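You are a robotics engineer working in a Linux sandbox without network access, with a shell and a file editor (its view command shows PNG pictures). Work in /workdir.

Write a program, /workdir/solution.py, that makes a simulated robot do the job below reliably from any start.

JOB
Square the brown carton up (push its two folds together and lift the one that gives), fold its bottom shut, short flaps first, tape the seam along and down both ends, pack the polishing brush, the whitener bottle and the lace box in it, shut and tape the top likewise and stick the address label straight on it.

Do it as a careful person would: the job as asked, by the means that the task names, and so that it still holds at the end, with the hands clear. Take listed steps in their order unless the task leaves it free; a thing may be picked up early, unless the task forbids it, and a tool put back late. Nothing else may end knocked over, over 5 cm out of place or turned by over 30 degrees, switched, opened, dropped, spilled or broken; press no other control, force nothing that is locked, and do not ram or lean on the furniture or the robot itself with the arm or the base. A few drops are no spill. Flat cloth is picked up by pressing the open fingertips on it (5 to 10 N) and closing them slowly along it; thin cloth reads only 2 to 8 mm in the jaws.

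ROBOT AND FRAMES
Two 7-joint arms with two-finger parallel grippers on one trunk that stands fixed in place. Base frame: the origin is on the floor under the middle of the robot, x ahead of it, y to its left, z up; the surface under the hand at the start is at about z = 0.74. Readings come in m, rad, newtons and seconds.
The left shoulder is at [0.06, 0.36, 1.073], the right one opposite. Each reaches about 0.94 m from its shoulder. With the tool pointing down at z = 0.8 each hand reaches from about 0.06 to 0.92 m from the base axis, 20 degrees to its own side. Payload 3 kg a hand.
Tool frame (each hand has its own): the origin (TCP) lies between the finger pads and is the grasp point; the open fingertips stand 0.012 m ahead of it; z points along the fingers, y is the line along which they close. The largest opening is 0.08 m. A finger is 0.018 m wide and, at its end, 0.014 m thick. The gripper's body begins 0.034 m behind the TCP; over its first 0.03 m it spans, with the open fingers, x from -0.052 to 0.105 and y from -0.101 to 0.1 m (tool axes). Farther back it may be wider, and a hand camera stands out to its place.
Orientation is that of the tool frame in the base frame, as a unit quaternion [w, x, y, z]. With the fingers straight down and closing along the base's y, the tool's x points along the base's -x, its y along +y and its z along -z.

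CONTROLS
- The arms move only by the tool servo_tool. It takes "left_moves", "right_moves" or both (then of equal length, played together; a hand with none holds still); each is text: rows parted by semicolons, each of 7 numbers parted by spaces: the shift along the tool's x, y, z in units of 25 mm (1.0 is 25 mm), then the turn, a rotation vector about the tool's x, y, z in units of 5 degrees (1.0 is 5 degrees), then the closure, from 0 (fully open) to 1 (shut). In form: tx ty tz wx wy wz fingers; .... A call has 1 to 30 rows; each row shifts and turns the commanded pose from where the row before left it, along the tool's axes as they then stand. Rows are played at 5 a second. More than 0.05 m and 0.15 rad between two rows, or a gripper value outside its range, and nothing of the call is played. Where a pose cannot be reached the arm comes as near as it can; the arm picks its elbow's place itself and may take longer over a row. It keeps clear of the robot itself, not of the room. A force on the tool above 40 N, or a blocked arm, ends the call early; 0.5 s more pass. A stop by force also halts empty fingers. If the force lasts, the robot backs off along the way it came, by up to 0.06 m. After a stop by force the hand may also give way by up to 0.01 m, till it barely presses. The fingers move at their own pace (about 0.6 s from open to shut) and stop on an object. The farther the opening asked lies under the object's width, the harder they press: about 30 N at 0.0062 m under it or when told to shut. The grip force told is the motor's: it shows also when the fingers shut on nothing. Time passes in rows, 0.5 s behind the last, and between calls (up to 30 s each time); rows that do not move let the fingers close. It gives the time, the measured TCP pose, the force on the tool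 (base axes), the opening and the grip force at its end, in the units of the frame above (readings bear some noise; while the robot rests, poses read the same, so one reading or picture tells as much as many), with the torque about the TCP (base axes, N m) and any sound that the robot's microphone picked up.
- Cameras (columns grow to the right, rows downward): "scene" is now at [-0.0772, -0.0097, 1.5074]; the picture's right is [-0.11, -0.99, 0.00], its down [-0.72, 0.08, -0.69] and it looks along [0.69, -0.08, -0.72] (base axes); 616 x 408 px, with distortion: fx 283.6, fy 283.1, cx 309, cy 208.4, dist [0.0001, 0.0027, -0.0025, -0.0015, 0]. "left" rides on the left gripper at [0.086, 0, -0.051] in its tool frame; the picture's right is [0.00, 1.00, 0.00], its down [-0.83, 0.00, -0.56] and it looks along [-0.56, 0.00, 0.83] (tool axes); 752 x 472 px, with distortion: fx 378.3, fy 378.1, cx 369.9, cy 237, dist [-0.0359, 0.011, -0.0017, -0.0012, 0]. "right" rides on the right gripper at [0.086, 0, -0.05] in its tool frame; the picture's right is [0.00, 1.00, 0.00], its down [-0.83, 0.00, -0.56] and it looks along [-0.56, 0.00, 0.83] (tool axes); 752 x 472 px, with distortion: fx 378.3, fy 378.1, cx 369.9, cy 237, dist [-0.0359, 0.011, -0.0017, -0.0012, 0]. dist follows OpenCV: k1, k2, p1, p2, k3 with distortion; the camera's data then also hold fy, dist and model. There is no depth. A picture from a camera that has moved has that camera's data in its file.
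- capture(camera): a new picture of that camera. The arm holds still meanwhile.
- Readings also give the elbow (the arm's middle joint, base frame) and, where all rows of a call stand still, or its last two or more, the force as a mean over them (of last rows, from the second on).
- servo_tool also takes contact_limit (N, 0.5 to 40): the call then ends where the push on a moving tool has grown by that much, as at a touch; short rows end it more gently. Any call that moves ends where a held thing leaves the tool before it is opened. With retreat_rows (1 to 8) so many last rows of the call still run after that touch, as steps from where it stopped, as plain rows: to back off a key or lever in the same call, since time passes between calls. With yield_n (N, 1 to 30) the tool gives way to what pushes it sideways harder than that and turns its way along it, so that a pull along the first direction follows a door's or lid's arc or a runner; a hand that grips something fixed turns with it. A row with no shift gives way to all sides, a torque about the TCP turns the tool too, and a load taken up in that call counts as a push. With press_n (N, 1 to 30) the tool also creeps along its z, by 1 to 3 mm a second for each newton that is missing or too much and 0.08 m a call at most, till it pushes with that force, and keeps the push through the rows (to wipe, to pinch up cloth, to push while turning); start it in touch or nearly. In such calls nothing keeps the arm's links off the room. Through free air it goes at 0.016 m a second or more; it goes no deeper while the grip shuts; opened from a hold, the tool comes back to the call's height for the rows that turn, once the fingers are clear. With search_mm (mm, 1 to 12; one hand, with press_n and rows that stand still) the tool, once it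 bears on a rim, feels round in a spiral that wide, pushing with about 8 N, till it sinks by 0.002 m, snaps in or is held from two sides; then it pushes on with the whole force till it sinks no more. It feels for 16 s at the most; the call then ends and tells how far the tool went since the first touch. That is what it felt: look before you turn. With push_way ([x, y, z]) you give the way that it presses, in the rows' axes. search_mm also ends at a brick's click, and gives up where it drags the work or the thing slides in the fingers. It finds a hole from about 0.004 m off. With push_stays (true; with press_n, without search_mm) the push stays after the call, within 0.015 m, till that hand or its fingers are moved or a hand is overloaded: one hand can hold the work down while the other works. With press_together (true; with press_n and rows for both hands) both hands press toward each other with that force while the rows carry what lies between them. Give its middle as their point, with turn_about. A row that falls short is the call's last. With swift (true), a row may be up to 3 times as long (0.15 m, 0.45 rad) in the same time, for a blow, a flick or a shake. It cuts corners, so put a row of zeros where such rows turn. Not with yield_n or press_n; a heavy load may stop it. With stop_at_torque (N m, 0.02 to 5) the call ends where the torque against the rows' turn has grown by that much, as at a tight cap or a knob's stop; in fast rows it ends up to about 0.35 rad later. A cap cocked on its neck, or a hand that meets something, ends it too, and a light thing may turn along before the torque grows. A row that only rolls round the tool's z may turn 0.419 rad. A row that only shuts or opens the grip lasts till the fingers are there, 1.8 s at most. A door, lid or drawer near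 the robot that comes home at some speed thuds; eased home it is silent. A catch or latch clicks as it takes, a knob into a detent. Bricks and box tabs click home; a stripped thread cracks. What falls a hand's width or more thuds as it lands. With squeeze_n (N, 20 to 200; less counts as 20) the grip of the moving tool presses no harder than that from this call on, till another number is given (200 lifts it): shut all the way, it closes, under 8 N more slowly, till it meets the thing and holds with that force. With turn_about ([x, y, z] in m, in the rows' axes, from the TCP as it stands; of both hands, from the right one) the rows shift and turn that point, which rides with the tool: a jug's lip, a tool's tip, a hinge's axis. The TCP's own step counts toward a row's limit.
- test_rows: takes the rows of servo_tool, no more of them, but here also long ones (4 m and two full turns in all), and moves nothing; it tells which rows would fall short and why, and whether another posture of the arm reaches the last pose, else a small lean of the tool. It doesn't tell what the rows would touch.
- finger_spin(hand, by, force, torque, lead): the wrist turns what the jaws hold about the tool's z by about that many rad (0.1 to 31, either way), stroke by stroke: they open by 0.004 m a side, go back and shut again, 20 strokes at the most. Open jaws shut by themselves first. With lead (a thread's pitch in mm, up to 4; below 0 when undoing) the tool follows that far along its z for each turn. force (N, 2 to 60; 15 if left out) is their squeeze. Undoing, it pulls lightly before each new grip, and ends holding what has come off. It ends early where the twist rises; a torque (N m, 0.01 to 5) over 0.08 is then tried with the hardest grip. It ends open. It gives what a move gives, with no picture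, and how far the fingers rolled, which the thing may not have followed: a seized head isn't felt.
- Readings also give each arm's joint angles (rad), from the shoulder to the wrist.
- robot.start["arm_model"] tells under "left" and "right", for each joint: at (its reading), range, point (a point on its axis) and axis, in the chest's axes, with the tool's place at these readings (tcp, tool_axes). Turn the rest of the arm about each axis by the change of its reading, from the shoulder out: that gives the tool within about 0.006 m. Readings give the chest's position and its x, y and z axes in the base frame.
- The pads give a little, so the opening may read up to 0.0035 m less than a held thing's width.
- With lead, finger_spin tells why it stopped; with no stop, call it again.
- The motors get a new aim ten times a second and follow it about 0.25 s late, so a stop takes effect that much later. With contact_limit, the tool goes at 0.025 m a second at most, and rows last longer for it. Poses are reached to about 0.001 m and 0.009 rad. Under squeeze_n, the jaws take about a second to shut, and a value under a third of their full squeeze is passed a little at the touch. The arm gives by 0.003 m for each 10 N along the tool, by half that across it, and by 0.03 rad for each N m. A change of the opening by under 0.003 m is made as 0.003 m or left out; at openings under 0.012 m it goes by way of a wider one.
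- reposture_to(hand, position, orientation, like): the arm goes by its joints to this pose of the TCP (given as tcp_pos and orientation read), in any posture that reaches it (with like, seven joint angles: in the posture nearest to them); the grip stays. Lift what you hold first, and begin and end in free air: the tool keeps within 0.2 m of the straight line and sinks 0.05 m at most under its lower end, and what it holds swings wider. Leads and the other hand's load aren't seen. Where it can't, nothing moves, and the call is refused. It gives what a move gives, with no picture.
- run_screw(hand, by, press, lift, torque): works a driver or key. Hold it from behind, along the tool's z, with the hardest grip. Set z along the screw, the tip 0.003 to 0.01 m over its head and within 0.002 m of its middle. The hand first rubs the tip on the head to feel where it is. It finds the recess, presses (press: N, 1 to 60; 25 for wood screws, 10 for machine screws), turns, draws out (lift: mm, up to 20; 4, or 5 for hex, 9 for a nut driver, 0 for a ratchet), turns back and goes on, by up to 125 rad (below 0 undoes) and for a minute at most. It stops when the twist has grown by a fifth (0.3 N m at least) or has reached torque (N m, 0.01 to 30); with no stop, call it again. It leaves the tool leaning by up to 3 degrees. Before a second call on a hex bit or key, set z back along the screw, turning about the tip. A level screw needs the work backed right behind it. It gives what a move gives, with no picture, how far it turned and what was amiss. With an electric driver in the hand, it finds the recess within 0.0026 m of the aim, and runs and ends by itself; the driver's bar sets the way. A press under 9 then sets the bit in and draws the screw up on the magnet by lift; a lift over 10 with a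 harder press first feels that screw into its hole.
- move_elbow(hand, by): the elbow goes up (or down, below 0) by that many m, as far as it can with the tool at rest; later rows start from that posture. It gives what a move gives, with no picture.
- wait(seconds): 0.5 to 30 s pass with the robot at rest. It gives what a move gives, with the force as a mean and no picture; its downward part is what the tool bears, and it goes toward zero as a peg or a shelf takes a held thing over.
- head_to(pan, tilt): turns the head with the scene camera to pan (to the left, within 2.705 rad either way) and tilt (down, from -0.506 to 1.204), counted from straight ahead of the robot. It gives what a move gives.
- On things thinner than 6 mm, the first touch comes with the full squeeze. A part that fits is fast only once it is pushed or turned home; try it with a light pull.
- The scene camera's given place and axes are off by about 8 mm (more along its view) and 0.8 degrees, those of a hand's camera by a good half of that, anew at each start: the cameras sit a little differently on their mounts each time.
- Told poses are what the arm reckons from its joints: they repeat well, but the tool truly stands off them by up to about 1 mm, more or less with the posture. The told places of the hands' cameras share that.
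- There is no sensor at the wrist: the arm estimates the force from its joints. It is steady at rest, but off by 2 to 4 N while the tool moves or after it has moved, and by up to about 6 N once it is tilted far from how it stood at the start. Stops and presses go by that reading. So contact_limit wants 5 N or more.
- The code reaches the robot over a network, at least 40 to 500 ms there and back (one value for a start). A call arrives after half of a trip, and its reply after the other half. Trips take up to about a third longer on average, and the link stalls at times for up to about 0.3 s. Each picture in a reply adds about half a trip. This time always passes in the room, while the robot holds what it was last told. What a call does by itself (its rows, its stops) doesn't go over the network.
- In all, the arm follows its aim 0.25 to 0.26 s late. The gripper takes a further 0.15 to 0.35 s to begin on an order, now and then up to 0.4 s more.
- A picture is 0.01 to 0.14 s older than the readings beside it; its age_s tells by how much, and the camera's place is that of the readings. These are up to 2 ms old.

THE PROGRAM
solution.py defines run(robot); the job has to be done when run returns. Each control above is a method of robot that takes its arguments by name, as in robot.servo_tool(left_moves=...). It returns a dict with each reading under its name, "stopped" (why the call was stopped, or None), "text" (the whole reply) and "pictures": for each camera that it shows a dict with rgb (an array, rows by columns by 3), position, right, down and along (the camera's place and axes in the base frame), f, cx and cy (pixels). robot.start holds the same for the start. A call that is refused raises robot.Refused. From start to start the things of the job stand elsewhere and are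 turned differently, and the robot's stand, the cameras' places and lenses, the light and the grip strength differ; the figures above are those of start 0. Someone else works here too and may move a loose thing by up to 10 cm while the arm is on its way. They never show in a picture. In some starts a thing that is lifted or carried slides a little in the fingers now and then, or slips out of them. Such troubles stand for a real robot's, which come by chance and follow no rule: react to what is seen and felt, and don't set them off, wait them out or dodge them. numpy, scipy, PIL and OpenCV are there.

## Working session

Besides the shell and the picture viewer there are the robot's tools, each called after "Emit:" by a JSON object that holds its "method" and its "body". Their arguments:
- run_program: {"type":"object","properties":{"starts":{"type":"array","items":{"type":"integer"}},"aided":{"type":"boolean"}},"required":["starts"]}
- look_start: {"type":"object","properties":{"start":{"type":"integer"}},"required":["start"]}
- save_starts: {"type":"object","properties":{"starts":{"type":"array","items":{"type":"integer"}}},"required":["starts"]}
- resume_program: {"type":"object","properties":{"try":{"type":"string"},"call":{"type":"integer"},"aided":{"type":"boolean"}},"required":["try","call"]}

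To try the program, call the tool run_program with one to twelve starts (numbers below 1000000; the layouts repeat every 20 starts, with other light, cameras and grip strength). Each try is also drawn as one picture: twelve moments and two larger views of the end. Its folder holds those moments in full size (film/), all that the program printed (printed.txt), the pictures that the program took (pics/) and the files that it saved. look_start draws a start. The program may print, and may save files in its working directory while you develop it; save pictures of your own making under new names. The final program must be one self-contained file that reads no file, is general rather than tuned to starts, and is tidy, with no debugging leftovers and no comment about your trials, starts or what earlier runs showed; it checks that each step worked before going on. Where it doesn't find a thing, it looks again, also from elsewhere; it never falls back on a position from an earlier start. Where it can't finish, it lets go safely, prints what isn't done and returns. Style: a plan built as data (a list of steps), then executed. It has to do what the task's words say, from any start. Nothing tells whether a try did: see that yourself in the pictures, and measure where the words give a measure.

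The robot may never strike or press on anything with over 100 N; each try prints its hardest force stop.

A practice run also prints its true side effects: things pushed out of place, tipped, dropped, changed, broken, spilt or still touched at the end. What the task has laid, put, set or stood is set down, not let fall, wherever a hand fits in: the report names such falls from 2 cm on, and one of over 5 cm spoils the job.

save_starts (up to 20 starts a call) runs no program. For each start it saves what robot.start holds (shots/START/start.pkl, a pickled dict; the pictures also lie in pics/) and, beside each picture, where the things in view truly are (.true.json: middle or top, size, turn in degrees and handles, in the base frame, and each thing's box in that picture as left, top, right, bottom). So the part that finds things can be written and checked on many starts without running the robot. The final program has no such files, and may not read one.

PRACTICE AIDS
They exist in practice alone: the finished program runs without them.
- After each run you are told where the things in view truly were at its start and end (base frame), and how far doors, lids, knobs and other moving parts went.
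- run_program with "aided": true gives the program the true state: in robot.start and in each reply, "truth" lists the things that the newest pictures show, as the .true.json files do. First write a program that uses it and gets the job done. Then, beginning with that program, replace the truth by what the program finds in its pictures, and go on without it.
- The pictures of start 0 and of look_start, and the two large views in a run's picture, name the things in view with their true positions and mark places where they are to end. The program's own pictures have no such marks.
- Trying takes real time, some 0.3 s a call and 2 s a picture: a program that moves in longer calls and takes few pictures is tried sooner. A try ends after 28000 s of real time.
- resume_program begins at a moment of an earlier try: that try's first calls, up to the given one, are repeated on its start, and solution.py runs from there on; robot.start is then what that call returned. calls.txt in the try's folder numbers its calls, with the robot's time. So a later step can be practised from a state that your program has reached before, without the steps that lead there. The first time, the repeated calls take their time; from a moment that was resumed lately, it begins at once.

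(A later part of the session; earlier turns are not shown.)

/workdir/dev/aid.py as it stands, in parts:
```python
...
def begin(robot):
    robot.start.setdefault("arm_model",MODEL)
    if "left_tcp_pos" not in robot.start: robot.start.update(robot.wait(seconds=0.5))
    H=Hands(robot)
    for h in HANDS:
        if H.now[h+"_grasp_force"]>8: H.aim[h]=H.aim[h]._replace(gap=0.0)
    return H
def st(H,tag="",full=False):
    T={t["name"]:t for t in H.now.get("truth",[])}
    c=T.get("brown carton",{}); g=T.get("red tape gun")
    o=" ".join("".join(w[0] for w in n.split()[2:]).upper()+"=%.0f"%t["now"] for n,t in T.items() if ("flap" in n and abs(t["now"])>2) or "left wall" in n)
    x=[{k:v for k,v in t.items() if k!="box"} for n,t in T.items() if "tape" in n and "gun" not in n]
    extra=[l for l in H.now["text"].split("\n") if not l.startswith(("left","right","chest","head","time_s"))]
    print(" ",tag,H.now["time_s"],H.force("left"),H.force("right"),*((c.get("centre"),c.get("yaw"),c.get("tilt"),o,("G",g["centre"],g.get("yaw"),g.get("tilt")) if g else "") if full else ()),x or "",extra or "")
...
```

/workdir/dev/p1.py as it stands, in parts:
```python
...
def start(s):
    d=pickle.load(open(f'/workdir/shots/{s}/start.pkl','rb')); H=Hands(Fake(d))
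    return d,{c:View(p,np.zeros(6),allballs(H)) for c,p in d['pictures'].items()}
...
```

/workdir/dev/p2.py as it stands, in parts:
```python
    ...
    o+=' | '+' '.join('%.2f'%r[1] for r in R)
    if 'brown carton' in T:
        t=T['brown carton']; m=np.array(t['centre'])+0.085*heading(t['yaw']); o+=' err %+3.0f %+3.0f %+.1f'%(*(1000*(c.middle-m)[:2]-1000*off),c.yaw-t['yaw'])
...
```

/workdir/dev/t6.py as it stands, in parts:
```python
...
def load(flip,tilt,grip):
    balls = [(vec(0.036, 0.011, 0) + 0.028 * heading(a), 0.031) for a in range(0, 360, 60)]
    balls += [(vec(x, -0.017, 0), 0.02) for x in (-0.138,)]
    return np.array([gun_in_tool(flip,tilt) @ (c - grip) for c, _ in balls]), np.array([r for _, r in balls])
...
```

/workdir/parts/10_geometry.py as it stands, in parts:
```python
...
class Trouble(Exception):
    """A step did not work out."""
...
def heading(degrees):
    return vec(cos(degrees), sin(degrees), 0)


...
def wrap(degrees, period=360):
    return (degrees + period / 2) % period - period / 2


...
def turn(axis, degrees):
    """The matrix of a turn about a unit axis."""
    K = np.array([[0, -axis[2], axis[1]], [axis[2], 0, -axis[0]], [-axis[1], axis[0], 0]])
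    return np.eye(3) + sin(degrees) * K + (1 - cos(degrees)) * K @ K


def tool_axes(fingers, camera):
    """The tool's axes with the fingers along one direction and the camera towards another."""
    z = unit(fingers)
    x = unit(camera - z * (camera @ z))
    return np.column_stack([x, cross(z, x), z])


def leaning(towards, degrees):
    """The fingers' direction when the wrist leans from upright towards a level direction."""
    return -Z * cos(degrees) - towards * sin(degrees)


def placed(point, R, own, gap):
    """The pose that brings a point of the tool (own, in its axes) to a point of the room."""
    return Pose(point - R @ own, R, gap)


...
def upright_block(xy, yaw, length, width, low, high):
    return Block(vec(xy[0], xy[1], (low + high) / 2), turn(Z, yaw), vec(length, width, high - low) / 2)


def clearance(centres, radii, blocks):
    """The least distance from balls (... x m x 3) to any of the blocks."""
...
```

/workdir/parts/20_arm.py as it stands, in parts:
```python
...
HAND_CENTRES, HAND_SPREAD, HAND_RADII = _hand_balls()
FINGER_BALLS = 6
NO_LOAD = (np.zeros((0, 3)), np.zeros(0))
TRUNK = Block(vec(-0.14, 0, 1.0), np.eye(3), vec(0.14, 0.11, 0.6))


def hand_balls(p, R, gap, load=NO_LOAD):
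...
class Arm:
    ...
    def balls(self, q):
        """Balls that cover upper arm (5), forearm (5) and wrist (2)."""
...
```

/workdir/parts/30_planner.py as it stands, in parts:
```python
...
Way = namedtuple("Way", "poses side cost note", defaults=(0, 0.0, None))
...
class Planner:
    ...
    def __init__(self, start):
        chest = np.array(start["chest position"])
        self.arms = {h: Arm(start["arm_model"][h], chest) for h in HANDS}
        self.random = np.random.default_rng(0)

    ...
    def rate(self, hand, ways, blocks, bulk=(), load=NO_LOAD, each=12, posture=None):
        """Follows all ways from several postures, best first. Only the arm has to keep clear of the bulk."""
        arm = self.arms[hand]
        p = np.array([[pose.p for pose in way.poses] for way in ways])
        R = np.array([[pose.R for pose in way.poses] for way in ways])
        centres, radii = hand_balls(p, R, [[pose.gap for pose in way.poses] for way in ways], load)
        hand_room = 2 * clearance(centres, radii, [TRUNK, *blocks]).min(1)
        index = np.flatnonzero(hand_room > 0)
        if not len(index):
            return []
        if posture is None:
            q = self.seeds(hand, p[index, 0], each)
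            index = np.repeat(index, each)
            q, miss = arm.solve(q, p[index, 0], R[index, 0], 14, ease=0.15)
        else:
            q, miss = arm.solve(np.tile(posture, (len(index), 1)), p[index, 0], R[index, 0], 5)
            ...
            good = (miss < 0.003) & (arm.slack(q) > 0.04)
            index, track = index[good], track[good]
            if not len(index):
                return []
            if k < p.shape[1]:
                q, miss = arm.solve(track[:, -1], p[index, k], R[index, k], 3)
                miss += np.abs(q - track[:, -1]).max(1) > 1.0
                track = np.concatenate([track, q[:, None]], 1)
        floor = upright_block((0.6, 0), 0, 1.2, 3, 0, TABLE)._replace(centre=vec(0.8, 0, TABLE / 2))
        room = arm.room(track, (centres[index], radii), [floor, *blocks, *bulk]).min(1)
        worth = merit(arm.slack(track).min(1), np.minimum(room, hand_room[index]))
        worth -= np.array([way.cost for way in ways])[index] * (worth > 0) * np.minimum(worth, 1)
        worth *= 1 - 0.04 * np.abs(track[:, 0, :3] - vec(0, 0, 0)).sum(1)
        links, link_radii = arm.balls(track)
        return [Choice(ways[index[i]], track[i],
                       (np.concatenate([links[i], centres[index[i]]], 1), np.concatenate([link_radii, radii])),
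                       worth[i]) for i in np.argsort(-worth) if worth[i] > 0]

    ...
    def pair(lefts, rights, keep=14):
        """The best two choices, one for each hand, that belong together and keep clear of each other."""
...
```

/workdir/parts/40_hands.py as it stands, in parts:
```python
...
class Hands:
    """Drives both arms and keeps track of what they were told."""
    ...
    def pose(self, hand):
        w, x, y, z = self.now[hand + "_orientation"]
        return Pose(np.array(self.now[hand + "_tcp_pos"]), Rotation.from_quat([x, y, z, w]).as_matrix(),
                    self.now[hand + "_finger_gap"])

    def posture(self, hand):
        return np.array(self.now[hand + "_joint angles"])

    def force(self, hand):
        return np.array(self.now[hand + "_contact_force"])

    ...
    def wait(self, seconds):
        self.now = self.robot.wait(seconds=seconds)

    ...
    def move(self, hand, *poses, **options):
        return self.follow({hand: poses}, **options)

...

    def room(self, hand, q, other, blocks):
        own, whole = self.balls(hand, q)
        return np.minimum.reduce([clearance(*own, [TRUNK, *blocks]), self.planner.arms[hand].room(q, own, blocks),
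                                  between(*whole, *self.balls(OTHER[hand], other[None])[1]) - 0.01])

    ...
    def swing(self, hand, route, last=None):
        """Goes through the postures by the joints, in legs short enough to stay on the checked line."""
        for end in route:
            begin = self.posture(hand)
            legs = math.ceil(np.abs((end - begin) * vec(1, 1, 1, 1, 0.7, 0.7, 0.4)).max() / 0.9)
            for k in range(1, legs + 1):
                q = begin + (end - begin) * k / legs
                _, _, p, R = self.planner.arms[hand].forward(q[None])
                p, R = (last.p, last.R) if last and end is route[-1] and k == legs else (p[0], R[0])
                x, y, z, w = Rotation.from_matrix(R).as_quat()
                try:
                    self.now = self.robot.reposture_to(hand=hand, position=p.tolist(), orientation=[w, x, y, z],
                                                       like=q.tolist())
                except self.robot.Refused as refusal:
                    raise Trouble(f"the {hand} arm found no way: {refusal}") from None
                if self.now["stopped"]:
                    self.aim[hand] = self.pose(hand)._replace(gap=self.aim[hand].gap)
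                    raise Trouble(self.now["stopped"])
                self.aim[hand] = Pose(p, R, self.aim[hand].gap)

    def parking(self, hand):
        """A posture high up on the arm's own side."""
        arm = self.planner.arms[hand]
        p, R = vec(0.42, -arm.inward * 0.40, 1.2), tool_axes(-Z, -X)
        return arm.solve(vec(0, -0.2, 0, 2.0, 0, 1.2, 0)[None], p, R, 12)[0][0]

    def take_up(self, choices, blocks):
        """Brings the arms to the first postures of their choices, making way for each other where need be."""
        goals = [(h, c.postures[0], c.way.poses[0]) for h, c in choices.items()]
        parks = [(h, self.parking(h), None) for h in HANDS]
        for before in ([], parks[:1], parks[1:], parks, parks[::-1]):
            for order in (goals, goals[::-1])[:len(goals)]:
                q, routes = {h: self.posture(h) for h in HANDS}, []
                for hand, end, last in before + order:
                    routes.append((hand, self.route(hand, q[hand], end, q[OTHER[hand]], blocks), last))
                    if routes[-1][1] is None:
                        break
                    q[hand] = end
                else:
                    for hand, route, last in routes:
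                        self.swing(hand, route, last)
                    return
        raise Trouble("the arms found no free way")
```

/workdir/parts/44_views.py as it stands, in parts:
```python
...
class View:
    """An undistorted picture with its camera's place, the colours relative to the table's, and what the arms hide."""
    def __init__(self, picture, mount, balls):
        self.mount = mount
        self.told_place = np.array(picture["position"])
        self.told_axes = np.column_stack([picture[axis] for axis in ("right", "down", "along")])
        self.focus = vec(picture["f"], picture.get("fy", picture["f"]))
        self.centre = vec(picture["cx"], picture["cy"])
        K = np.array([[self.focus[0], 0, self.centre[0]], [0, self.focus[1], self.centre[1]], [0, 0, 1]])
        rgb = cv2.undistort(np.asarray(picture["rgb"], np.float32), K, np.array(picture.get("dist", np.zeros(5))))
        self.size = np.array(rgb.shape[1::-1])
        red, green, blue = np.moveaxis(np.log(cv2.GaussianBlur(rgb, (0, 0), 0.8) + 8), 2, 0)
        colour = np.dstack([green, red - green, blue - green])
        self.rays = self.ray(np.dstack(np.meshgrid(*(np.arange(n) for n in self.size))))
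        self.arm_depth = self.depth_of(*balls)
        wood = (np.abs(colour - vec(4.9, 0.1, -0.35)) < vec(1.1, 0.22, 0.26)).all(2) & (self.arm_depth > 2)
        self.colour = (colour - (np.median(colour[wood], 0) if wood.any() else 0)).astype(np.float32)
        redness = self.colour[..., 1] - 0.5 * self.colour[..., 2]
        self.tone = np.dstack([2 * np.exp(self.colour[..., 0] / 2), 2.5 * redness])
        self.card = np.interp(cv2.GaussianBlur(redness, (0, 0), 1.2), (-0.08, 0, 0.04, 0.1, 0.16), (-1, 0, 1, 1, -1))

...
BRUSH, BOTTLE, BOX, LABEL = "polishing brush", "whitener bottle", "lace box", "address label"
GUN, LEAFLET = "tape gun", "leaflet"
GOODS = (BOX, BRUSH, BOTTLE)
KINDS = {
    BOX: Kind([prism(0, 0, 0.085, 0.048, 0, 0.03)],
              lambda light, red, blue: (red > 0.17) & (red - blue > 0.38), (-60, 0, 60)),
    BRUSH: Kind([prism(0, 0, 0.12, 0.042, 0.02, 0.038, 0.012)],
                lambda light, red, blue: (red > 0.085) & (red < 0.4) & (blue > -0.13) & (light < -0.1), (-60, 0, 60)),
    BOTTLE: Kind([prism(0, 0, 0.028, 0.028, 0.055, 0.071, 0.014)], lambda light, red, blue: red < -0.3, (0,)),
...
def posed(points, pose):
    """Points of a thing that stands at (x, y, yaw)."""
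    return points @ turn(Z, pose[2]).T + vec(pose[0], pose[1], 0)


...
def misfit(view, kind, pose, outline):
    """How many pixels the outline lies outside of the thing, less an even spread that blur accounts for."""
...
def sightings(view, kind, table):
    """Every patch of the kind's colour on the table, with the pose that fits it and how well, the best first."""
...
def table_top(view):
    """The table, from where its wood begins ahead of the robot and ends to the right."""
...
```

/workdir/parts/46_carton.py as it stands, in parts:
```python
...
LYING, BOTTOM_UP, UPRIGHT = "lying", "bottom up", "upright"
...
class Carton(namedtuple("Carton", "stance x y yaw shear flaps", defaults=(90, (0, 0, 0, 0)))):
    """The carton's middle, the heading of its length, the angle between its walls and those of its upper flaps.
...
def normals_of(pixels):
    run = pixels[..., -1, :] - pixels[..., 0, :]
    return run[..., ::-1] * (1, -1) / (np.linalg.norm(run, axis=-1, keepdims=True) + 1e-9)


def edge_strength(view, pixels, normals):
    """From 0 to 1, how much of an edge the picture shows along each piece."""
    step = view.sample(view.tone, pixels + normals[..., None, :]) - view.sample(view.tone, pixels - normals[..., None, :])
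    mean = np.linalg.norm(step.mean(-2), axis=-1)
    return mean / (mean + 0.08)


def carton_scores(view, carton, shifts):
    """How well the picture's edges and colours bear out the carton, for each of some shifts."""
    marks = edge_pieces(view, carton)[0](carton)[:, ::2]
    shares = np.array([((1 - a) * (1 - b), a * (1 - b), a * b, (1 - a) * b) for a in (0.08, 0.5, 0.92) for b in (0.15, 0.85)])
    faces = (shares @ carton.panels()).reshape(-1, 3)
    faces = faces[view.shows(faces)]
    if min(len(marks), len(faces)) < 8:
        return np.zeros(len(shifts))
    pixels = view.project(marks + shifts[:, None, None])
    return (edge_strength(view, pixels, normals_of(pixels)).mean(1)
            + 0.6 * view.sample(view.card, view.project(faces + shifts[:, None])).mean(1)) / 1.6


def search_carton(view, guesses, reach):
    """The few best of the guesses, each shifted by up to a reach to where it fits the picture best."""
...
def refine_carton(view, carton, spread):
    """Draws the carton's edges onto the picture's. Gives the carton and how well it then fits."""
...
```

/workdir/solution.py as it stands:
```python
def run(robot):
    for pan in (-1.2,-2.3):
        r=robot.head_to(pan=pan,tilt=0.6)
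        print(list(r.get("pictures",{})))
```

View /workdir/my/m.png

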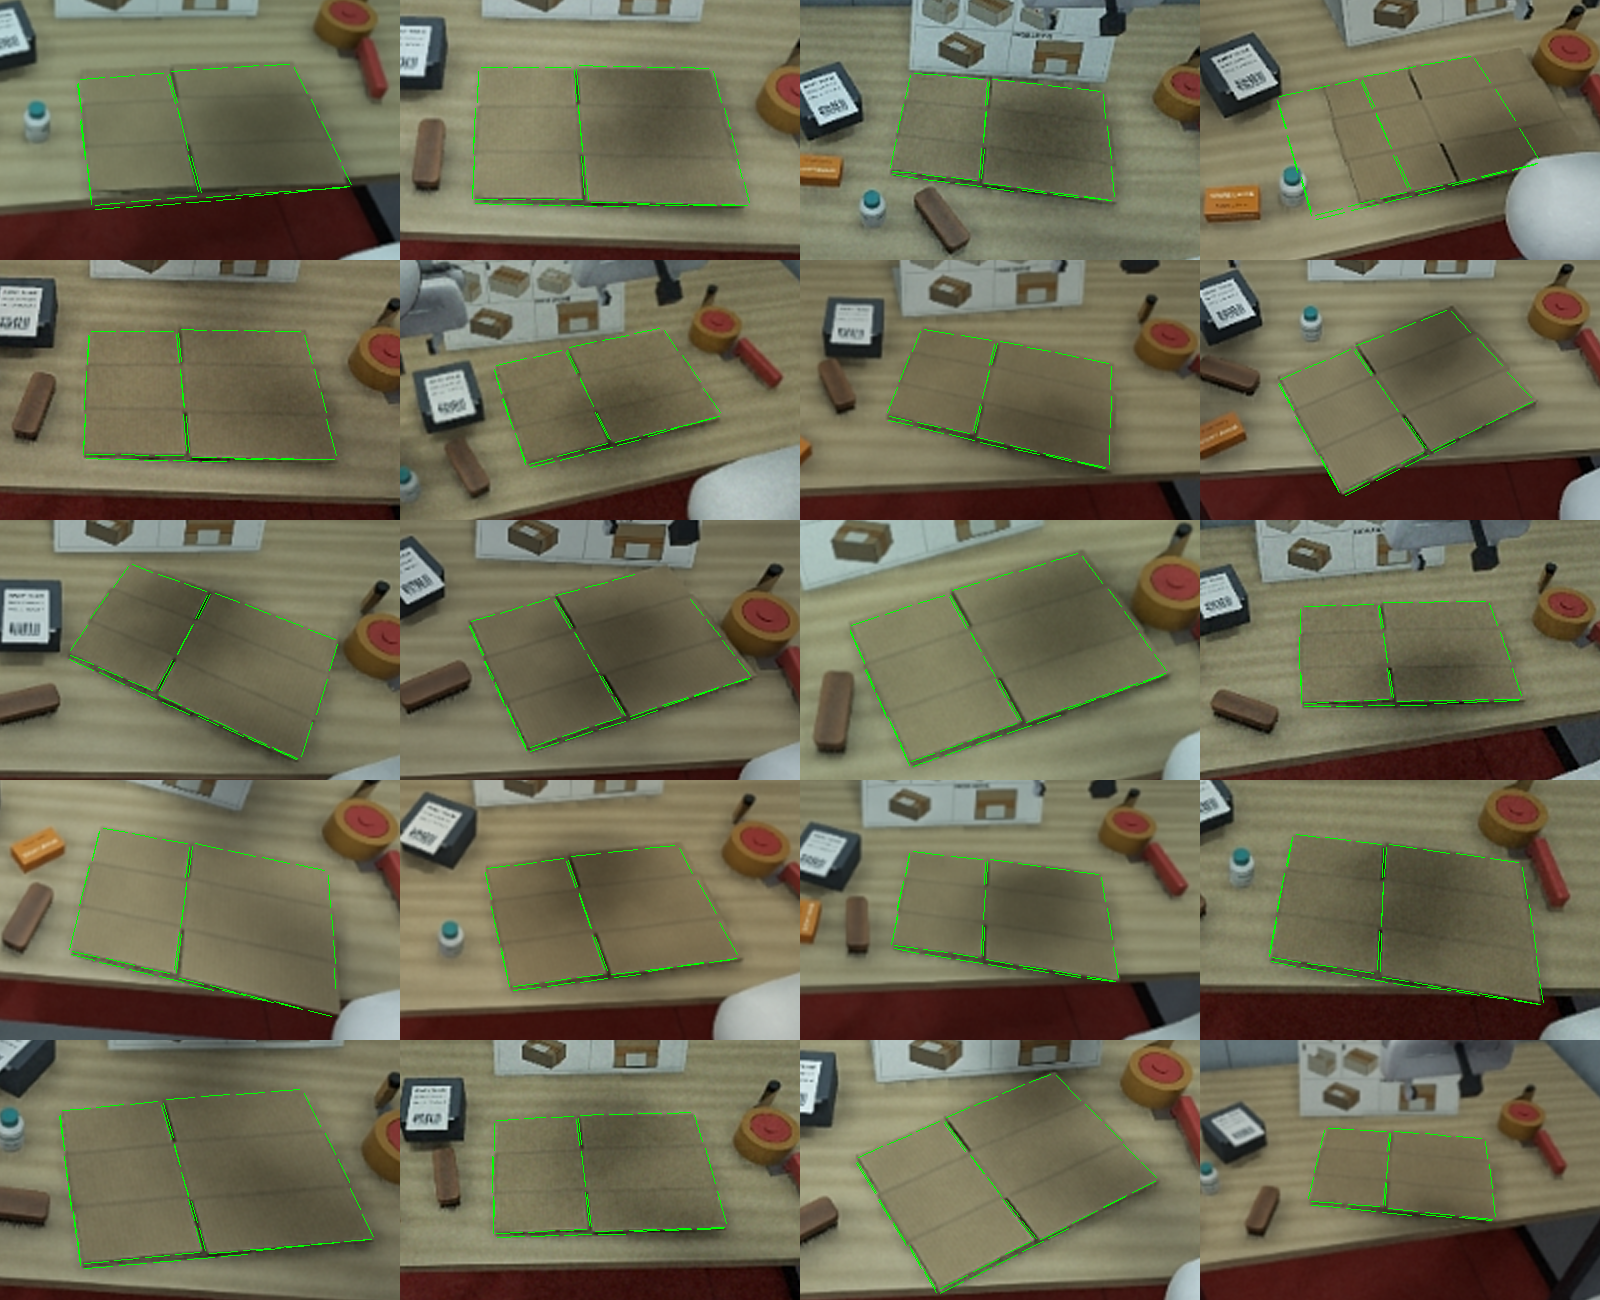

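```bash
cd /workdir && python3 - <<'E'
p='parts/46_carton.py'; s=open(p).read()
s=s.replace("return (edge_strength(view, pixels, normals_of(pixels)).mean(1)\n","return (np.minimum(edge_strength(view, pixels, normals_of(pixels)) / 0.62, 1).mean(1)\n")
open(p,'w').write(s)
p='parts/44_views.py'; s=open(p).read()
s+='''

def calibrate(seen, mounts):
    """Adjusts the cameras' mounts so that all sightings of each thing agree. Gives the things' poses."""
    names = list(seen)
    spread = np.concatenate([np.repeat((0.006, 0.01) if camera == "scene" else (0.003, 0.005), 3) for camera in mounts])

    def residuals(numbers):
        for mount, values in zip(mounts.values(), numbers[:18].reshape(3, 6)):
            mount[:] = values
        misses = [misfit(s.view, KINDS[name], pose, s.outline) for name, pose in zip(names, numbers[18:].reshape(-1, 3))
                  for s in seen[name]]
        return np.concatenate([numbers[:18] / spread]
                              + [np.sign(m) * np.sqrt(np.log1p(m ** 2) * 20 / len(m)) for m in misses])

    numbers = np.concatenate([np.zeros(18)] + [np.median([s.pose for s in seen[name]], 0) for name in names])
    scale = np.concatenate([spread, np.tile((0.005, 0.005, 3), len(names))])
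    numbers = least_squares(residuals, numbers, x_scale=scale, max_nfev=40, ftol=1e-4).x
    residuals(numbers)
    return dict(zip(names, numbers[18:].reshape(-1, 3)))
'''
open(p,'w').write(s)
p='parts/30_planner.py'; s=open(p).read()
s=s.replace('''"""Follows all ways from several postures, best first. Only the arm has to keep clear of the bulk."""''','''"""Follows all ways from several postures, best first. Only fingers and load may touch the bulk."""''')
s=s.replace('''        hand_room = 2 * clearance(centres, radii, [TRUNK, *blocks]).min(1)
''','''        body = slice(FINGER_BALLS, len(HAND_RADII))
        hand_room = np.minimum(2 * clearance(centres, radii, [TRUNK, *blocks]),
                               3 * clearance(centres[..., body, :], radii[body], [FLOOR, *bulk]) + 0.012).min(1)
''')
s=s.replace('''        floor = upright_block((0.6, 0), 0, 1.2, 3, 0, TABLE)._replace(centre=vec(0.8, 0, TABLE / 2))
''','').replace("[floor, *blocks","[FLOOR, *blocks").replace("track[:, 0, :3] - vec(0, 0, 0)","track[:, 0, :3]")
open(p,'w').write(s)
p='parts/20_arm.py'; s=open(p).read()
s=s.replace("vec(0.14, 0.11, 0.6))\n","vec(0.14, 0.11, 0.6))\nFLOOR = upright_block((0.8, 0), 0, 1.2, 3, 0, TABLE)\n")
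open(p,'w').write(s)
p='parts/40_hands.py'; s=open(p).read()
s=s.replace('''    def room(self, hand, q, other, blocks):''','''    def all_balls(self):
        sets = [self.planner.arms[h].base for h in HANDS]
        for h in HANDS:
            centres, radii = self.balls(h, self.posture(h)[None])[1]
            sets.append((centres[0], radii))
        return [np.concatenate(column) for column in zip(*sets)]

    def room(self, hand, q, other, blocks):''')
s=s.replace('''        goals = [(h, c.postures[0], c.way.poses[0]) for h, c in choices.items()]
        parks = [(h, self.parking(h), None) for h in HANDS]
''','''        self.go([(h, c.postures[0], c.way.poses[0]) for h, c in choices.items()], blocks)

    def park(self, hands, blocks):
        self.go([(h, self.parking(h), None) for h in hands], blocks)

    def go(self, goals, blocks):
        blocks = [FLOOR, *blocks]
        parks = [(h, self.parking(h), None) for h in HANDS]
''')
s=s.replace('''                    for hand, route, last in routes:
                        self.swing(hand, route, last)
''','''                    for hand, route, last in routes:
                        self.swing(hand, route, last)
''')
s=s.replace("legs = math.ceil(np.abs((end - begin) * vec(1, 1, 1, 1, 0.7, 0.7, 0.4)).max() / 0.9)","legs = math.ceil(np.abs((end - begin) * vec(1, 1, 1, 1, 0.7, 0.7, 0.4)).max() / 0.9 - 0.01 * (not last))")
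open(p,'w').write(s)
E
cat > parts/60_bench.py <<'E'

# ---------------------------------------------------------------- what is known of the workplace

CAMERA = vec(0.086, 0, -0.05)


def blocks_of(name, pose):
    """Blocks that cover a thing where it stands."""
    def block(x, y, yaw, length, width, height):
        return upright_block(posed(vec(x, y, 0), pose), pose[2] + yaw, length, width, TABLE, TABLE + height)

    if name == GUN:
        return ([block(0.036, 0.011, yaw, 0.104, 0.06, 0.058) for yaw in (0, 60, 120)]
                + [block(-0.088, -0.017, 0, 0.135, 0.035, 0.048), block(0.115, -0.03, -30, 0.09, 0.04, 0.058)])
    if name == LEAFLET:
        axes = turn(Z, pose[2]) @ turn(Y, 19)
        return [Block(posed(TABLE * Z, pose) + axes @ vec(0.08, 0, 0.14), axes, vec(0.08, 0.21, 0.145))]
    return [block(*{BOX: (0, 0, 0, 0.085, 0.048, 0.03), BRUSH: (0, 0, 0, 0.12, 0.042, 0.038),
                    BOTTLE: (0, 0, 0, 0.04, 0.04, 0.071), LABEL: (0.014, 0, 0, 0.142, 0.12, 0.076)}[name])]


def looking_ways(target, gap):
    """The hand's camera circles over a point."""
    ways = []
    for first in range(0, 360, 45):
        poses = []
        for azimuth in range(first, first + 151, 30):
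            R = tool_axes(leaning(heading(azimuth), -17), heading(azimuth))
            poses.append(placed(target - 0.34 * leaning(heading(azimuth), 17), R, CAMERA, gap))
        ways.append(Way(poses))
    return ways


class Bench:
    """The robot's knowledge of the table and what is on it, and the means to keep that up to date."""

    def __init__(self, robot):
        self.robot = robot
        self.hands = Hands(robot)
        self.planner = self.hands.planner
        self.mounts = {camera: np.zeros(6) for camera in ("scene", *HANDS)}
        self.table, self.fixed, self.carton = None, [], None
        self.things = {}

    @property
    def edge(self):
        return self.table.centre[0] - self.table.half[0]

    def blocks(self, *without):
        """Everything that is not to be touched."""
        return self.fixed + [block for name, pose in self.things.items() if name not in without
                             for block in blocks_of(name, pose)]

    def everything(self):
        return self.blocks() + ([self.carton.block()] if self.carton else [])

    def view(self, camera="scene"):
        return View(self.robot.capture(camera=camera)["pictures"][camera], self.mounts[camera], self.hands.all_balls())

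    def sight(self, view, name, near=None, seen=0.7):
        """The best sighting of a thing, or None."""
        for s in sightings(view, KINDS[name], self.table):
            if s.match > 0.55 and s.seen > seen and (near is None or math.dist(s.pose[:2], near[:2]) < 0.16):
                return s
        return None

    def note_room(self, view):
        """Walls behind and to the right of the table, cupboards behind the robot, and the leaflets."""
        self.table = table_top(view)
        right = self.table.centre[1] - self.table.half[1]
        self.fixed = [upright_block((self.edge + 1.2, 0), 0, 1, 4, 0, 2.5),
                      upright_block((0.5, right - 0.52), 0, 4, 1, 0, 2.5),
                      upright_block((self.edge - 0.96, right - 0.05), 0, 1, 1, 0, 2.5)]
        for s in sightings(view, KINDS[LEAFLET], self.table):
            if s.match > 0.55 and s.seen > 0.2 and s.pose[0] > self.edge + 0.25:
                self.fixed += blocks_of(LEAFLET, s.pose)

    def aim_head(self, pan=0.0, tilt=0.0):
        self.hands.now = self.robot.head_to(pan=math.atan2(-0.1, self.edge + 0.3) + pan,
                                            tilt=math.atan2(0.7, self.edge + 0.28) + tilt)

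    def prepare(self, ways, bulk=(), without=()):
        """Chooses a way for each hand and brings the hands to their beginnings."""
        choices = self.choose(ways, bulk, without)[0]
        if not choices:
            raise Trouble("the arms cannot reach there")
        self.hands.take_up(choices, self.everything())
        return {h: choice.way for h, choice in choices.items()}

    def choose(self, ways, bulk=(), without=(), each=12):
        """The best choice for each hand and its merit, or None."""
        rated = {}
        for h in ways:
            rated[h] = self.planner.rate(h, ways[h], self.blocks(*without), bulk, self.hands.load[h], each)
            if not rated[h]:
                return None, 0
        if len(rated) == 2:
            return self.planner.pair(rated["left"], rated["right"])
        return {h: rated[h][0]}, rated[h][0].merit

    def fit_carton(self, view, guesses, reach, spread):
        fits = [refine_carton(view, guess, spread) for guess in search_carton(view, guesses, reach)]
        return max(fits, key=lambda fit: fit[1], default=(None, 0))
E
cat > parts/70_steps.py <<'E'

# ---------------------------------------------------------------- the steps

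def find_things(bench):
    """Finds the loose things with the head's camera, turning the head where one is missing."""
    seen = {}
    for pan, tilt in ((0, 0), (0.3, 0), (-0.3, 0), (0, 0.25), (0, -0.25)):
        bench.aim_head(pan, tilt)
        view = bench.view()
        if not seen:
            bench.note_room(view)
        for name in (*GOODS, LABEL, GUN):
            if not seen.get(name):
                seen[name] = bench.sight(view, name, seen=0.5)
        if all(seen.values()):
            if pan or tilt:
                bench.aim_head()
            bench.things = {name: s.pose for name, s in seen.items()}
            return seen
    raise Trouble("not found: " + ", ".join(name for name in seen if not seen[name]))


def survey(bench):
    """Finds everything, and sets the three cameras right against each other on the loose things."""
    hands = bench.hands
    bench.note_room(View(bench.robot.start["pictures"]["scene"], bench.mounts["scene"], hands.all_balls()))
    hands.park(HANDS, bench.blocks())
    seen = {name: [s] for name, s in find_things(bench).items()}
    for hand, names in (("left", (*GOODS, LABEL)), ("right", (GUN,))):
        places = np.array([bench.things[name][:2] for name in names])
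        target = vec(*(places.min(0) + places.max(0)) / 2, TABLE + 0.04)
        poses = bench.prepare({hand: looking_ways(target, OPEN)})[hand].poses
        for part in (poses[:1], poses[1:4], poses[4:]):
            hands.move(hand, *part, swing=0.145, hold=1)
            view = bench.view(hand)
            for name in names:
                seen[name] += filter(None, [bench.sight(view, name, bench.things[name])])
        hands.park([hand], bench.blocks())
    view = bench.view()
    for name, first in list(bench.things.items()):
        again = bench.sight(view, name, first, seen=0.5)
        if len(seen[name]) < 3 or not again or math.dist(again.pose[:2], first[:2]) > 0.008:
            del seen[name]
            continue
        period = 360 if name == GUN else 180
        seen[name] = [s._replace(pose=vec(*s.pose[:2], first[2] + wrap(s.pose[2] - first[2], period)))
                      for s in seen[name] + [again]]
    if GUN not in seen or len(seen) < 3:
        raise Trouble("too few things were seen from all sides")
    poses = calibrate(seen, bench.mounts)
    bench.things = {name: poses[name] if name in poses else getattr(bench.sight(view, name, seen=0.5), "pose", pose)
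                    for name, pose in bench.things.items()}
    bench.note_room(view)
    between_y = (bench.things[LABEL][1] + bench.things[GUN][1]) / 2
    guesses = [Carton(LYING, bench.edge + 0.2, between_y, yaw, 2) for yaw in range(-135, -44, 3)]
    bench.carton, score = bench.fit_carton(view, guesses, 0.16, vec(0.02, 0.02, 5, 0.3, 0.3, 0.3, 0.3, 0.3))
    if score < 0.7:
        raise Trouble("the flat carton is not to be seen")
E
cat > dev/run.py <<'E'


# ---- development harness
import pickle,base64,time,traceback,json
np.set_printoptions(precision=3,suppress=True,linewidth=200)
class Proxy:
    def __init__(s,r): s.r=r; s.start=r.start; s.Refused=r.Refused; s.T={}; s.log=open('log.txt','w'); s.t=r.start.get('time_s',0)
    def __getattr__(s,n):
        f=getattr(s.r,n)
        def g(**k):
            o=f(**k); s.t=o.get('time_s',s.t)
            if o.get('truth'): s.T={t['name']:t for t in o['truth']}
            extra=[l for l in o['text'].split('\n') if l and not l.startswith(("left","right","chest","head","time_s","truth"))]
            print('%.1f'%s.t,n,{a:(b.count(';')+1 if isinstance(b,str) and 'moves' in a else b) for a,b in k.items() if a not in('position','orientation','like')},*('%s p%s F%s g%.4f'%(h[0],o.get(h+'_tcp_pos'),o.get(h+'_contact_force'),o.get(h+'_finger_gap',0)) for h in HANDS if n!='capture'),str(extra)[:300] if n!='capture' else brief(s.T),file=s.log,flush=True)
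            return o
        return g
def brief(T):
    c=T.get("brown carton",{})
    return '%s %s/%s '%(c.get('centre'),c.get('yaw'),c.get('tilt'))+" ".join("".join(w[0] for w in n.split()[2:]).upper()+"=%.0f"%t["now"] for n,t in T.items() if ("flap" in n and abs(t["now"])>2) or "left wall" in n)
def cs(c): return c and '%s %.4f %.4f yaw %.1f sh %.1f fl %s'%(c.stance,c.x,c.y,c.yaw,c.shear,np.round(c.flaps))
def plain(v):
    if isinstance(v,tuple) and hasattr(v,'_fields'): return ('NT',type(v).__name__,[plain(x) for x in v])
    if isinstance(v,np.ndarray): return ('A',v.tolist())
    if isinstance(v,dict): return {k:plain(x) for k,x in v.items()}
    if isinstance(v,list): return [plain(x) for x in v]
    if isinstance(v,tuple): return ('T',[plain(x) for x in v])
    if isinstance(v,np.generic): return v.item()
    return v
def unplain(v):
    if isinstance(v,tuple): return globals()[v[1]](*map(unplain,v[2])) if v[0]=='NT' else np.array(v[1]) if v[0]=='A' else tuple(map(unplain,v[1]))
    if isinstance(v,dict): return {k:unplain(x) for k,x in v.items()}
    if isinstance(v,list): return [unplain(x) for x in v]
    return v
def save(b,k):
    st={a:v for a,v in vars(b).items() if a not in('robot','hands','planner')}
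    open('state%02d.txt'%k,'w').write(repr(dict(t=b.robot.t,bench=plain(st),aim=plain(b.hands.aim),load=plain(b.hands.load),model=b.robot.start['arm_model'])))
def restore(robot,S):
    robot.start['arm_model']=S['model']
    if 'left_tcp_pos' not in robot.start or 'chest position' not in robot.start: robot.start.update(robot.wait(seconds=0.5))
    b=Bench(robot); vars(b).update(unplain(S['bench'])); b.hands.aim=unplain(S['aim'])
    b.hands.load={h:(np.array(l[0]).reshape(-1,3),np.array(l[1])) for h,l in unplain(S['load']).items()}
    return b
def run(robot):
    robot=Proxy(robot)
    b=restore(robot,STATE) if STATE else Bench(robot)
    for k,(text,act,args) in list(enumerate(PLAN))[FIRST:LAST]:
        t0,c0=time.time(),time.process_time()
        print('##',k,text,file=robot.log,flush=True)
        try: ok=carry_out(b,text,act,args) if RETRY else (act(b,*args),True)[1]
        except Exception as e:
            ok=False; print('FAILED',k,text,repr(e)[:300],[f'{f.name}:{f.lineno}' for f in traceback.extract_tb(e.__traceback__)][1:6])
        print(k,text[:22],'t=%.0f real %.0f cpu %.0f'%(robot.t,time.time()-t0,time.process_time()-c0),cs(b.carton),'|',brief(robot.T))
        if not ok:
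            robot.capture(camera='scene'); return
        save(b,k+1)
E
cat > parts/80_plan.py <<'E'

# ---------------------------------------------------------------- the plan

PLAN = [
    ("find the things", survey, ()),
]
E
cat > mk.py <<'E'
#!/usr/bin/env python3
# mk.py [from RUN] FIRST LAST [retry] [extra.py] : development solution.py
import sys,glob,re,py_compile,os
os.chdir('/workdir'); a=sys.argv[1:]; state='None'
if a[0]=='from':
    run=glob.glob('runs/%s*'%a[1])[0]; a=a[2:]
    state=open(glob.glob(run+'/**/state%02d.txt'%int(a[0]),recursive=True)[0]).read(); t=eval(state)['t']
    L=[l for l in open(run+'/calls.txt') if re.search(r'(?<![\d.])%s(?!\d)'%re.escape('%.1f'%t),l[:40])]
    print(run,t,[l[:60] for l in L])
src=''.join(open(f).read() for f in sorted(glob.glob('parts/[0-8]*.py')))+open('dev/run.py').read()
src+='\nFIRST,LAST,RETRY=%s,%s,%s\nSTATE=%s\n'%(a[0],a[1],'retry' in a,state)
for x in a[2:]:
    if x.endswith('.py'): src+=open(x).read()
open('solution.py','w').write(src); py_compile.compile('solution.py',doraise=True)
E
chmod +x mk.py; ./mk.py 0 1; head -n 5 runs/018_start1/calls.txt | cut -c1-150
```

```text
1 1.4 s head_to
2 5.3 s servo_tool
3 7.1 s servo_tool
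4 7.6 s capture
5 10.8 s servo_tool
```

Emit:
{"method": "run_program", "body": {"starts": [0,3,19], "aided": true}}

```text
start 0: the program ran to its end; ended at 39 s after 24 calls; force stops 0; side effects: none; picture: runs/030_start0/film.png
truly, at the start (base frame, m): brown carton middle [0.524, -0.224, 0.742], turned -93.0 degrees; polishing brush middle [0.652, 0.186, 0.759], turned 19.0 degrees; brown carton inside top [0.48, -0.221, 0.828], turned -93.0 degrees; whitener bottle middle [0.524, -0.025, 0.775], turned 173.0 degrees; lace box middle [0.528, 0.1, 0.755], turned 117.0 degrees; address label middle [0.703, 0.03, 0.815], turned -77.0 degrees; label feeder middle [0.728, 0.036, 0.777], turned -77.0 degrees; steel rod middle [0.605, 0.302, 0.762], turned 0.0 degrees; brown carton back wall middle [0.514, -0.394, 0.752], turned to 178.0 degrees (shut 90.0, open 0.0); brown carton back bottom flap middle [0.421, -0.388, 0.752], turned to 0.0 degrees (shut 90.0, open 0.0); steel rod middle [0.605, 0.336, 0.762], turned 0.0 degrees; brown carton back top flap middle [0.608, -0.399, 0.752], turned to 0.0 degrees (shut 90.0, open 0.0); steel rod middle [0.605, 0.37, 0.762], turned 0.0 degrees; brown carton left wall middle [0.526, -0.189, 0.749], turned to 2.0 degrees (shut 90.0, open 0.0); steel rod middle [0.605, 0.404, 0.762], turned 0.0 degrees; brown carton front bottom flap middle [0.43, -0.219, 0.742], turned to 0.0 degrees (shut 90.0, open 0.0)
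truly, at the end (base frame, m): brown carton middle [0.524, -0.224, 0.742], turned -93.0 degrees; polishing brush middle [0.652, 0.186, 0.759], turned 19.0 degrees; brown carton inside top [0.48, -0.221, 0.828], turned -93.0 degrees; whitener bottle middle [0.524, -0.025, 0.775], turned 173.0 degrees; lace box middle [0.528, 0.1, 0.755], turned 117.0 degrees; address label middle [0.703, 0.03, 0.815], turned -77.0 degrees; brown carton back bottom flap middle [0.421, -0.388, 0.752], turned to 0.0 degrees (shut 90.0, open 0.0)
truly, parts that move: brown carton back wall turns from 90 (shut) to 0 (open) degrees: 178 at the start, 178 to 178 on the way, 178 at the end; brown carton back bottom flap turns from 90 (shut) to 0 (open) degrees: 0 at the start, 0 to 0 on the way, 0 at the end; brown carton back top flap turns from 90 (shut) to 0 (open) degrees: 0 at the start, 0 to 0 on the way, 0 at the end; brown carton left wall turns from 90 (shut) to 0 (open) degrees: 2 at the start, 2 to 2 on the way, 2 at the end; brown carton front bottom flap turns from 90 (shut) to 0 (open) degrees: 0 at the start, 0 to 0 on the way, 0 at the end; brown carton front top flap turns from 90 (shut) to 0 (open) degrees: 0 at the start, 0 to 0 on the way, 0 at the end; brown carton left bottom flap turns from 90 (shut) to 0 (open) degrees: 0 at the start, 0 to 0 on the way, 0 at the end; brown carton left top flap turns from 90 (shut) to 0 (open) degrees: 0 at the start, 0 to 0 on the way, 0 at the end
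0 find the things t=39 real 34 cpu 8 lying 0.5120 -0.3065 yaw -94.5 sh 2.3 fl [-0. -0.  0. -0.] | [0.524, -0.224, 0.742] -93.0/0

start 3: the program ran to its end; ended at 38 s after 22 calls; force stops 0; side effects: none; picture: runs/030_start3/film.png
truly, at the start (base frame, m): polishing brush middle [0.362, 0.127, 0.759], turned 160.0 degrees; brown carton inside top [0.396, -0.303, 0.828], turned -91.0 degrees; whitener bottle middle [0.35, -0.082, 0.775], turned 90.0 degrees; lace box middle [0.352, 0.016, 0.755], turned -100.0 degrees; address label middle [0.58, -0.045, 0.815], turned -74.0 degrees; label feeder middle [0.605, -0.038, 0.777], turned -74.0 degrees; brown carton back bottom flap middle [0.344, -0.472, 0.752], turned to 0.0 degrees (shut 90.0, open 0.0); brown carton back wall middle [0.438, -0.473, 0.752], turned to 178.0 degrees (shut 90.0, open 0.0); brown carton front bottom flap middle [0.347, -0.302, 0.742], turned to 0.0 degrees (shut 90.0, open 0.0); brown carton left bottom flap middle [0.351, -0.267, 0.749], turned to 0.0 degrees (shut 90.0, open 0.0); brown carton back top flap middle [0.531, -0.475, 0.752], turned to 0.0 degrees (shut 90.0, open 0.0); brown carton left wall middle [0.441, -0.269, 0.749], turned to 2.0 degrees (shut 90.0, open 0.0); brown carton front top flap middle [0.534, -0.305, 0.742], turned to 0.0 degrees (shut 90.0, open 0.0); red tape gun middle [0.473, -0.654, 0.769], turned -8.0 degrees; brown carton left top flap middle [0.531, -0.27, 0.749], turned to 0.0 degrees (shut 90.0, open 0.0)
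truly, at the end (base frame, m): brown carton middle [0.44, -0.304, 0.742], turned -91.0 degrees; polishing brush middle [0.362, 0.127, 0.759], turned 160.0 degrees; brown carton inside top [0.396, -0.303, 0.828], turned -91.0 degrees; whitener bottle middle [0.35, -0.082, 0.775], turned 90.0 degrees; lace box middle [0.352, 0.016, 0.755], turned -100.0 degrees; address label middle [0.58, -0.045, 0.815], turned -74.0 degrees; steel rod middle [0.455, 0.388, 0.762], turned 0.0 degrees; steel rod middle [0.455, 0.422, 0.762], turned 0.0 degrees; steel rod middle [0.455, 0.354, 0.762], turned 0.0 degrees; steel rod middle [0.455, 0.32, 0.762], turned 0.0 degrees
truly, parts that move: brown carton back bottom flap turns from 90 (shut) to 0 (open) degrees: 0 at the start, 0 to 0 on the way, 0 at the end; brown carton back wall turns from 90 (shut) to 0 (open) degrees: 178 at the start, 178 to 178 on the way, 178 at the end; brown carton front bottom flap turns from 90 (shut) to 0 (open) degrees: 0 at the start, 0 to 0 on the way, 0 at the end; brown carton left bottom flap turns from 90 (shut) to 0 (open) degrees: 0 at the start, 0 to 0 on the way, 0 at the end; brown carton back top flap turns from 90 (shut) to 0 (open) degrees: 0 at the start, 0 to 0 on the way, 0 at the end; brown carton left wall turns from 90 (shut) to 0 (open) degrees: 2 at the start, 2 to 2 on the way, 2 at the end; brown carton front top flap turns from 90 (shut) to 0 (open) degrees: 0 at the start, 0 to 0 on the way, 0 at the end; brown carton left top flap turns from 90 (shut) to 0 (open) degrees: 0 at the start, 0 to 0 on the way, 0 at the end
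0 find the things t=37 real 32 cpu 8 lying 0.4372 -0.3864 yaw -90.9 sh 2.2 fl [-0.  0.  0. -0.] | [0.44, -0.304, 0.742] -91.0/0

start 19: the program ran to its end; ended at 49 s after 25 calls; force stops 0; side effects: none; picture: runs/030_start19/film.png
truly, at the start (base frame, m): brown carton middle [0.699, -0.255, 0.742], turned -109.0 degrees; polishing brush middle [0.588, 0.001, 0.759], turned 156.0 degrees; brown carton inside top [0.657, -0.24, 0.828], turned -109.0 degrees; whitener bottle middle [0.693, 0.112, 0.775], turned 93.0 degrees; lace box middle [0.569, 0.181, 0.755], turned -29.0 degrees; address label middle [0.814, 0.037, 0.815], turned -63.0 degrees; steel rod middle [0.705, 0.302, 0.762], turned 0.0 degrees; steel rod middle [0.705, 0.336, 0.762], turned 0.0 degrees; steel rod middle [0.705, 0.37, 0.762], turned 0.0 degrees; brown carton back bottom flap middle [0.556, -0.386, 0.752], turned to 0.0 degrees (shut 90.0, open 0.0); steel rod middle [0.705, 0.404, 0.762], turned 0.0 degrees; brown carton front bottom flap middle [0.61, -0.225, 0.742], turned to 0.0 degrees (shut 90.0, open 0.0); brown carton left bottom flap middle [0.625, -0.193, 0.749], turned to 0.0 degrees (shut 90.0, open 0.0); brown carton back wall middle [0.645, -0.416, 0.752], turned to 178.0 degrees (shut 90.0, open 0.0); rod rest middle [0.705, 0.42, 0.751], turned -90.0 degrees; steel rod middle [0.705, 0.438, 0.762], turned 0.0 degrees
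truly, at the end (base frame, m): brown carton middle [0.699, -0.255, 0.742], turned -109.0 degrees; polishing brush middle [0.588, 0.001, 0.759], turned 156.0 degrees; brown carton inside top [0.657, -0.24, 0.828], turned -109.0 degrees; whitener bottle middle [0.693, 0.112, 0.775], turned 93.0 degrees; lace box middle [0.569, 0.181, 0.755], turned -29.0 degrees; address label middle [0.814, 0.037, 0.815], turned -63.0 degrees
truly, parts that move: brown carton back bottom flap turns from 90 (shut) to 0 (open) degrees: 0 at the start, 0 to 0 on the way, 0 at the end; brown carton front bottom flap turns from 90 (shut) to 0 (open) degrees: 0 at the start, 0 to 0 on the way, 0 at the end; brown carton left bottom flap turns from 90 (shut) to 0 (open) degrees: 0 at the start, 0 to 0 on the way, 0 at the end; brown carton back wall turns from 90 (shut) to 0 (open) degrees: 178 at the start, 178 to 178 on the way, 178 at the end; brown carton left wall turns from 90 (shut) to 0 (open) degrees: 2 at the start, 2 to 2 on the way, 2 at the end; brown carton back top flap turns from 90 (shut) to 0 (open) degrees: 0 at the start, 0 to 0 on the way, 0 at the end; brown carton front top flap turns from 90 (shut) to 0 (open) degrees: 0 at the start, 0 to 0 on the way, 0 at the end; brown carton left top flap turns from 90 (shut) to 0 (open) degrees: 0 at the start, 0 to 0 on the way, 0 at the end
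0 find the things t=49 real 38 cpu 8 lying 0.6722 -0.3301 yaw -107.7 sh 2.1 fl [-0.  0. -0.  0.] | [0.699, -0.255, 0.742] -109.0/0
```

```bash
cd /workdir && python3 - <<'E'
p='dev/run.py'; s=open(p).read()
s=s.replace("def run(robot):","""_View=View.__init__
def _view(self,picture,mount,balls,n=[0]):
    _View(self,picture,mount,balls); n[0]+=1
    pickle.dump(({k:(cv2.imencode('.png',v)[1] if k=='rgb' else v) for k,v in picture.items()},mount.copy(),balls),open('view%03d.pkl'%n[0],'wb'))
View.__init__=_view
def run(robot):""")
open(p,'w').write(s)
E
./mk.py 0 1; ls runs/030_start0; cat runs/030_start0/log.txt | cut -c1-200 | head -30
```

```text
calls.txt
film
film.png
log.txt
pics
printed.txt
solution.py
state01.txt
## 0 find the things
2.6 reposture_to {'hand': 'left'} l p[0.4194, 0.4001, 1.1996] F[-1.5, -2.7, -1.2] g0.0800 r p[0.5105, -0.3792, 1.1039] F[-0.1, 0.1, 0.5] g0.0800 []
3.9 reposture_to {'hand': 'right'} l p[0.4198, 0.3993, 1.1996] F[-2.3, -0.7, -1.6] g0.0800 r p[0.4203, -0.4002, 1.2001] F[0.9, -0.3, -0.4] g0.0800 []
5.0 head_to {'pan': -0.14433805870627667, 'tilt': 0.8087857111764909} l p[0.4197, 0.3996, 1.1997] F[-2.3, -0.7, -1.6] g0.0800 r p[0.4204, -0.4, 1.2002] F[0.8, -0.4, -0.2] g0.0800 []
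5.0 capture {'camera': 'scene'} [0.524, -0.224, 0.742] -93.0/0 
7.8 reposture_to {'hand': 'left'} l p[0.5471, 0.2956, 1.1469] F[-2.6, 0.4, -0.6] g0.0800 r p[0.4199, -0.4001, 1.2003] F[1.0, -1.4, -0.2] g0.0800 []
10.1 reposture_to {'hand': 'left'} l p[0.6181, 0.1286, 1.0329] F[-1.8, -0.7, 0.8] g0.0800 r p[0.4201, -0.3999, 1.2002] F[0.6, -1.4, 0.7] g0.0800 []
11.8 servo_tool {'left_moves': 2} l p[0.618, 0.1274, 1.0327] F[-1.8, -0.1, -1.0] g0.0800 r p[0.4201, -0.3999, 1.2002] F[0.6, -1.3, 0.8] g0.0800 []
11.8 capture {'camera': 'left'} [0.524, -0.224, 0.742] -93.0/0 LW=2
15.6 servo_tool {'left_moves': 13} l p[0.5856, 0.0958, 1.0325] F[-0.1, 0.0, 1.7] g0.0800 r p[0.4201, -0.3999, 1.2002] F[0.8, -1.1, 0.2] g0.0800 []
15.6 capture {'camera': 'left'} [0.524, -0.224, 0.742] -93.0/0 LW=2
18.7 servo_tool {'left_moves': 9} l p[0.6018, 0.0677, 1.0326] F[-1.4, -1.1, -0.2] g0.0800 r p[0.42, -0.3999, 1.2002] F[0.2, -0.7, 0.0] g0.0800 []
18.7 capture {'camera': 'left'} [0.524, -0.224, 0.742] -93.0/0 LW=2
22.0 reposture_to {'hand': 'left'} l p[0.4202, 0.3998, 1.1997] F[-2.3, 0.9, 0.1] g0.0800 r p[0.4201, -0.3999, 1.2002] F[0.5, -0.8, 1.1] g0.0800 []
23.8 reposture_to {'hand': 'right'} l p[0.4202, 0.4002, 1.1996] F[-2.0, -1.0, 0.6] g0.0800 r p[0.5572, -0.5012, 1.1643] F[-0.8, 0.4, 0.7] g0.0800 []
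25.5 reposture_to {'hand': 'right'} l p[0.4202, 0.3999, 1.1997] F[-2.2, 0.1, 1.2] g0.0800 r p[0.6446, -0.6326, 1.0327] F[0.5, -0.4, 0.0] g0.0800 []
26.5 servo_tool {'right_moves': 2} l p[0.4202, 0.4001, 1.1996] F[-2.1, 0.1, 1.1] g0.0800 r p[0.6446, -0.6323, 1.0317] F[0.7, -0.5, 0.2] g0.0800 []
26.5 capture {'camera': 'right'} [0.524, -0.224, 0.742] -93.0/0 
30.2 servo_tool {'right_moves': 13} l p[0.4202, 0.4, 1.1996] F[-3.3, 0.6, -0.9] g0.0800 r p[0.6768, -0.6647, 1.0319] F[-0.5, 0.1, 0.7] g0.0800 []
30.2 capture {'camera': 'right'} [0.524, -0.224, 0.742] -93.0/0 
33.1 servo_tool {'right_moves': 9} l p[0.4203, 0.4, 1.1996] F[-2.0, 0.1, -1.4] g0.0800 r p[0.7046, -0.6485, 1.032] F[-0.4, -0.5, 1.0] g0.0800 []
33.1 capture {'camera': 'right'} [0.524, -0.224, 0.742] -93.0/0 
36.2 reposture_to {'hand': 'right'} l p[0.4202, 0.3999, 1.1996] F[-1.5, 0.1, 1.7] g0.0800 r p[0.5897, -0.5065, 1.1479] F[0.5, -0.4, 0.0] g0.0800 []
39.0 reposture_to {'hand': 'right'} l p[0.4202, 0.4, 1.1995] F[-1.8, -0.4, 2.0] g0.0800 r p[0.4198, -0.4001, 1.1999] F[0.3, -1.4, 0.2] g0.0800 []
39.0 capture {'camera': 'scene'} [0.524, -0.224, 0.742] -93.0/0 
```

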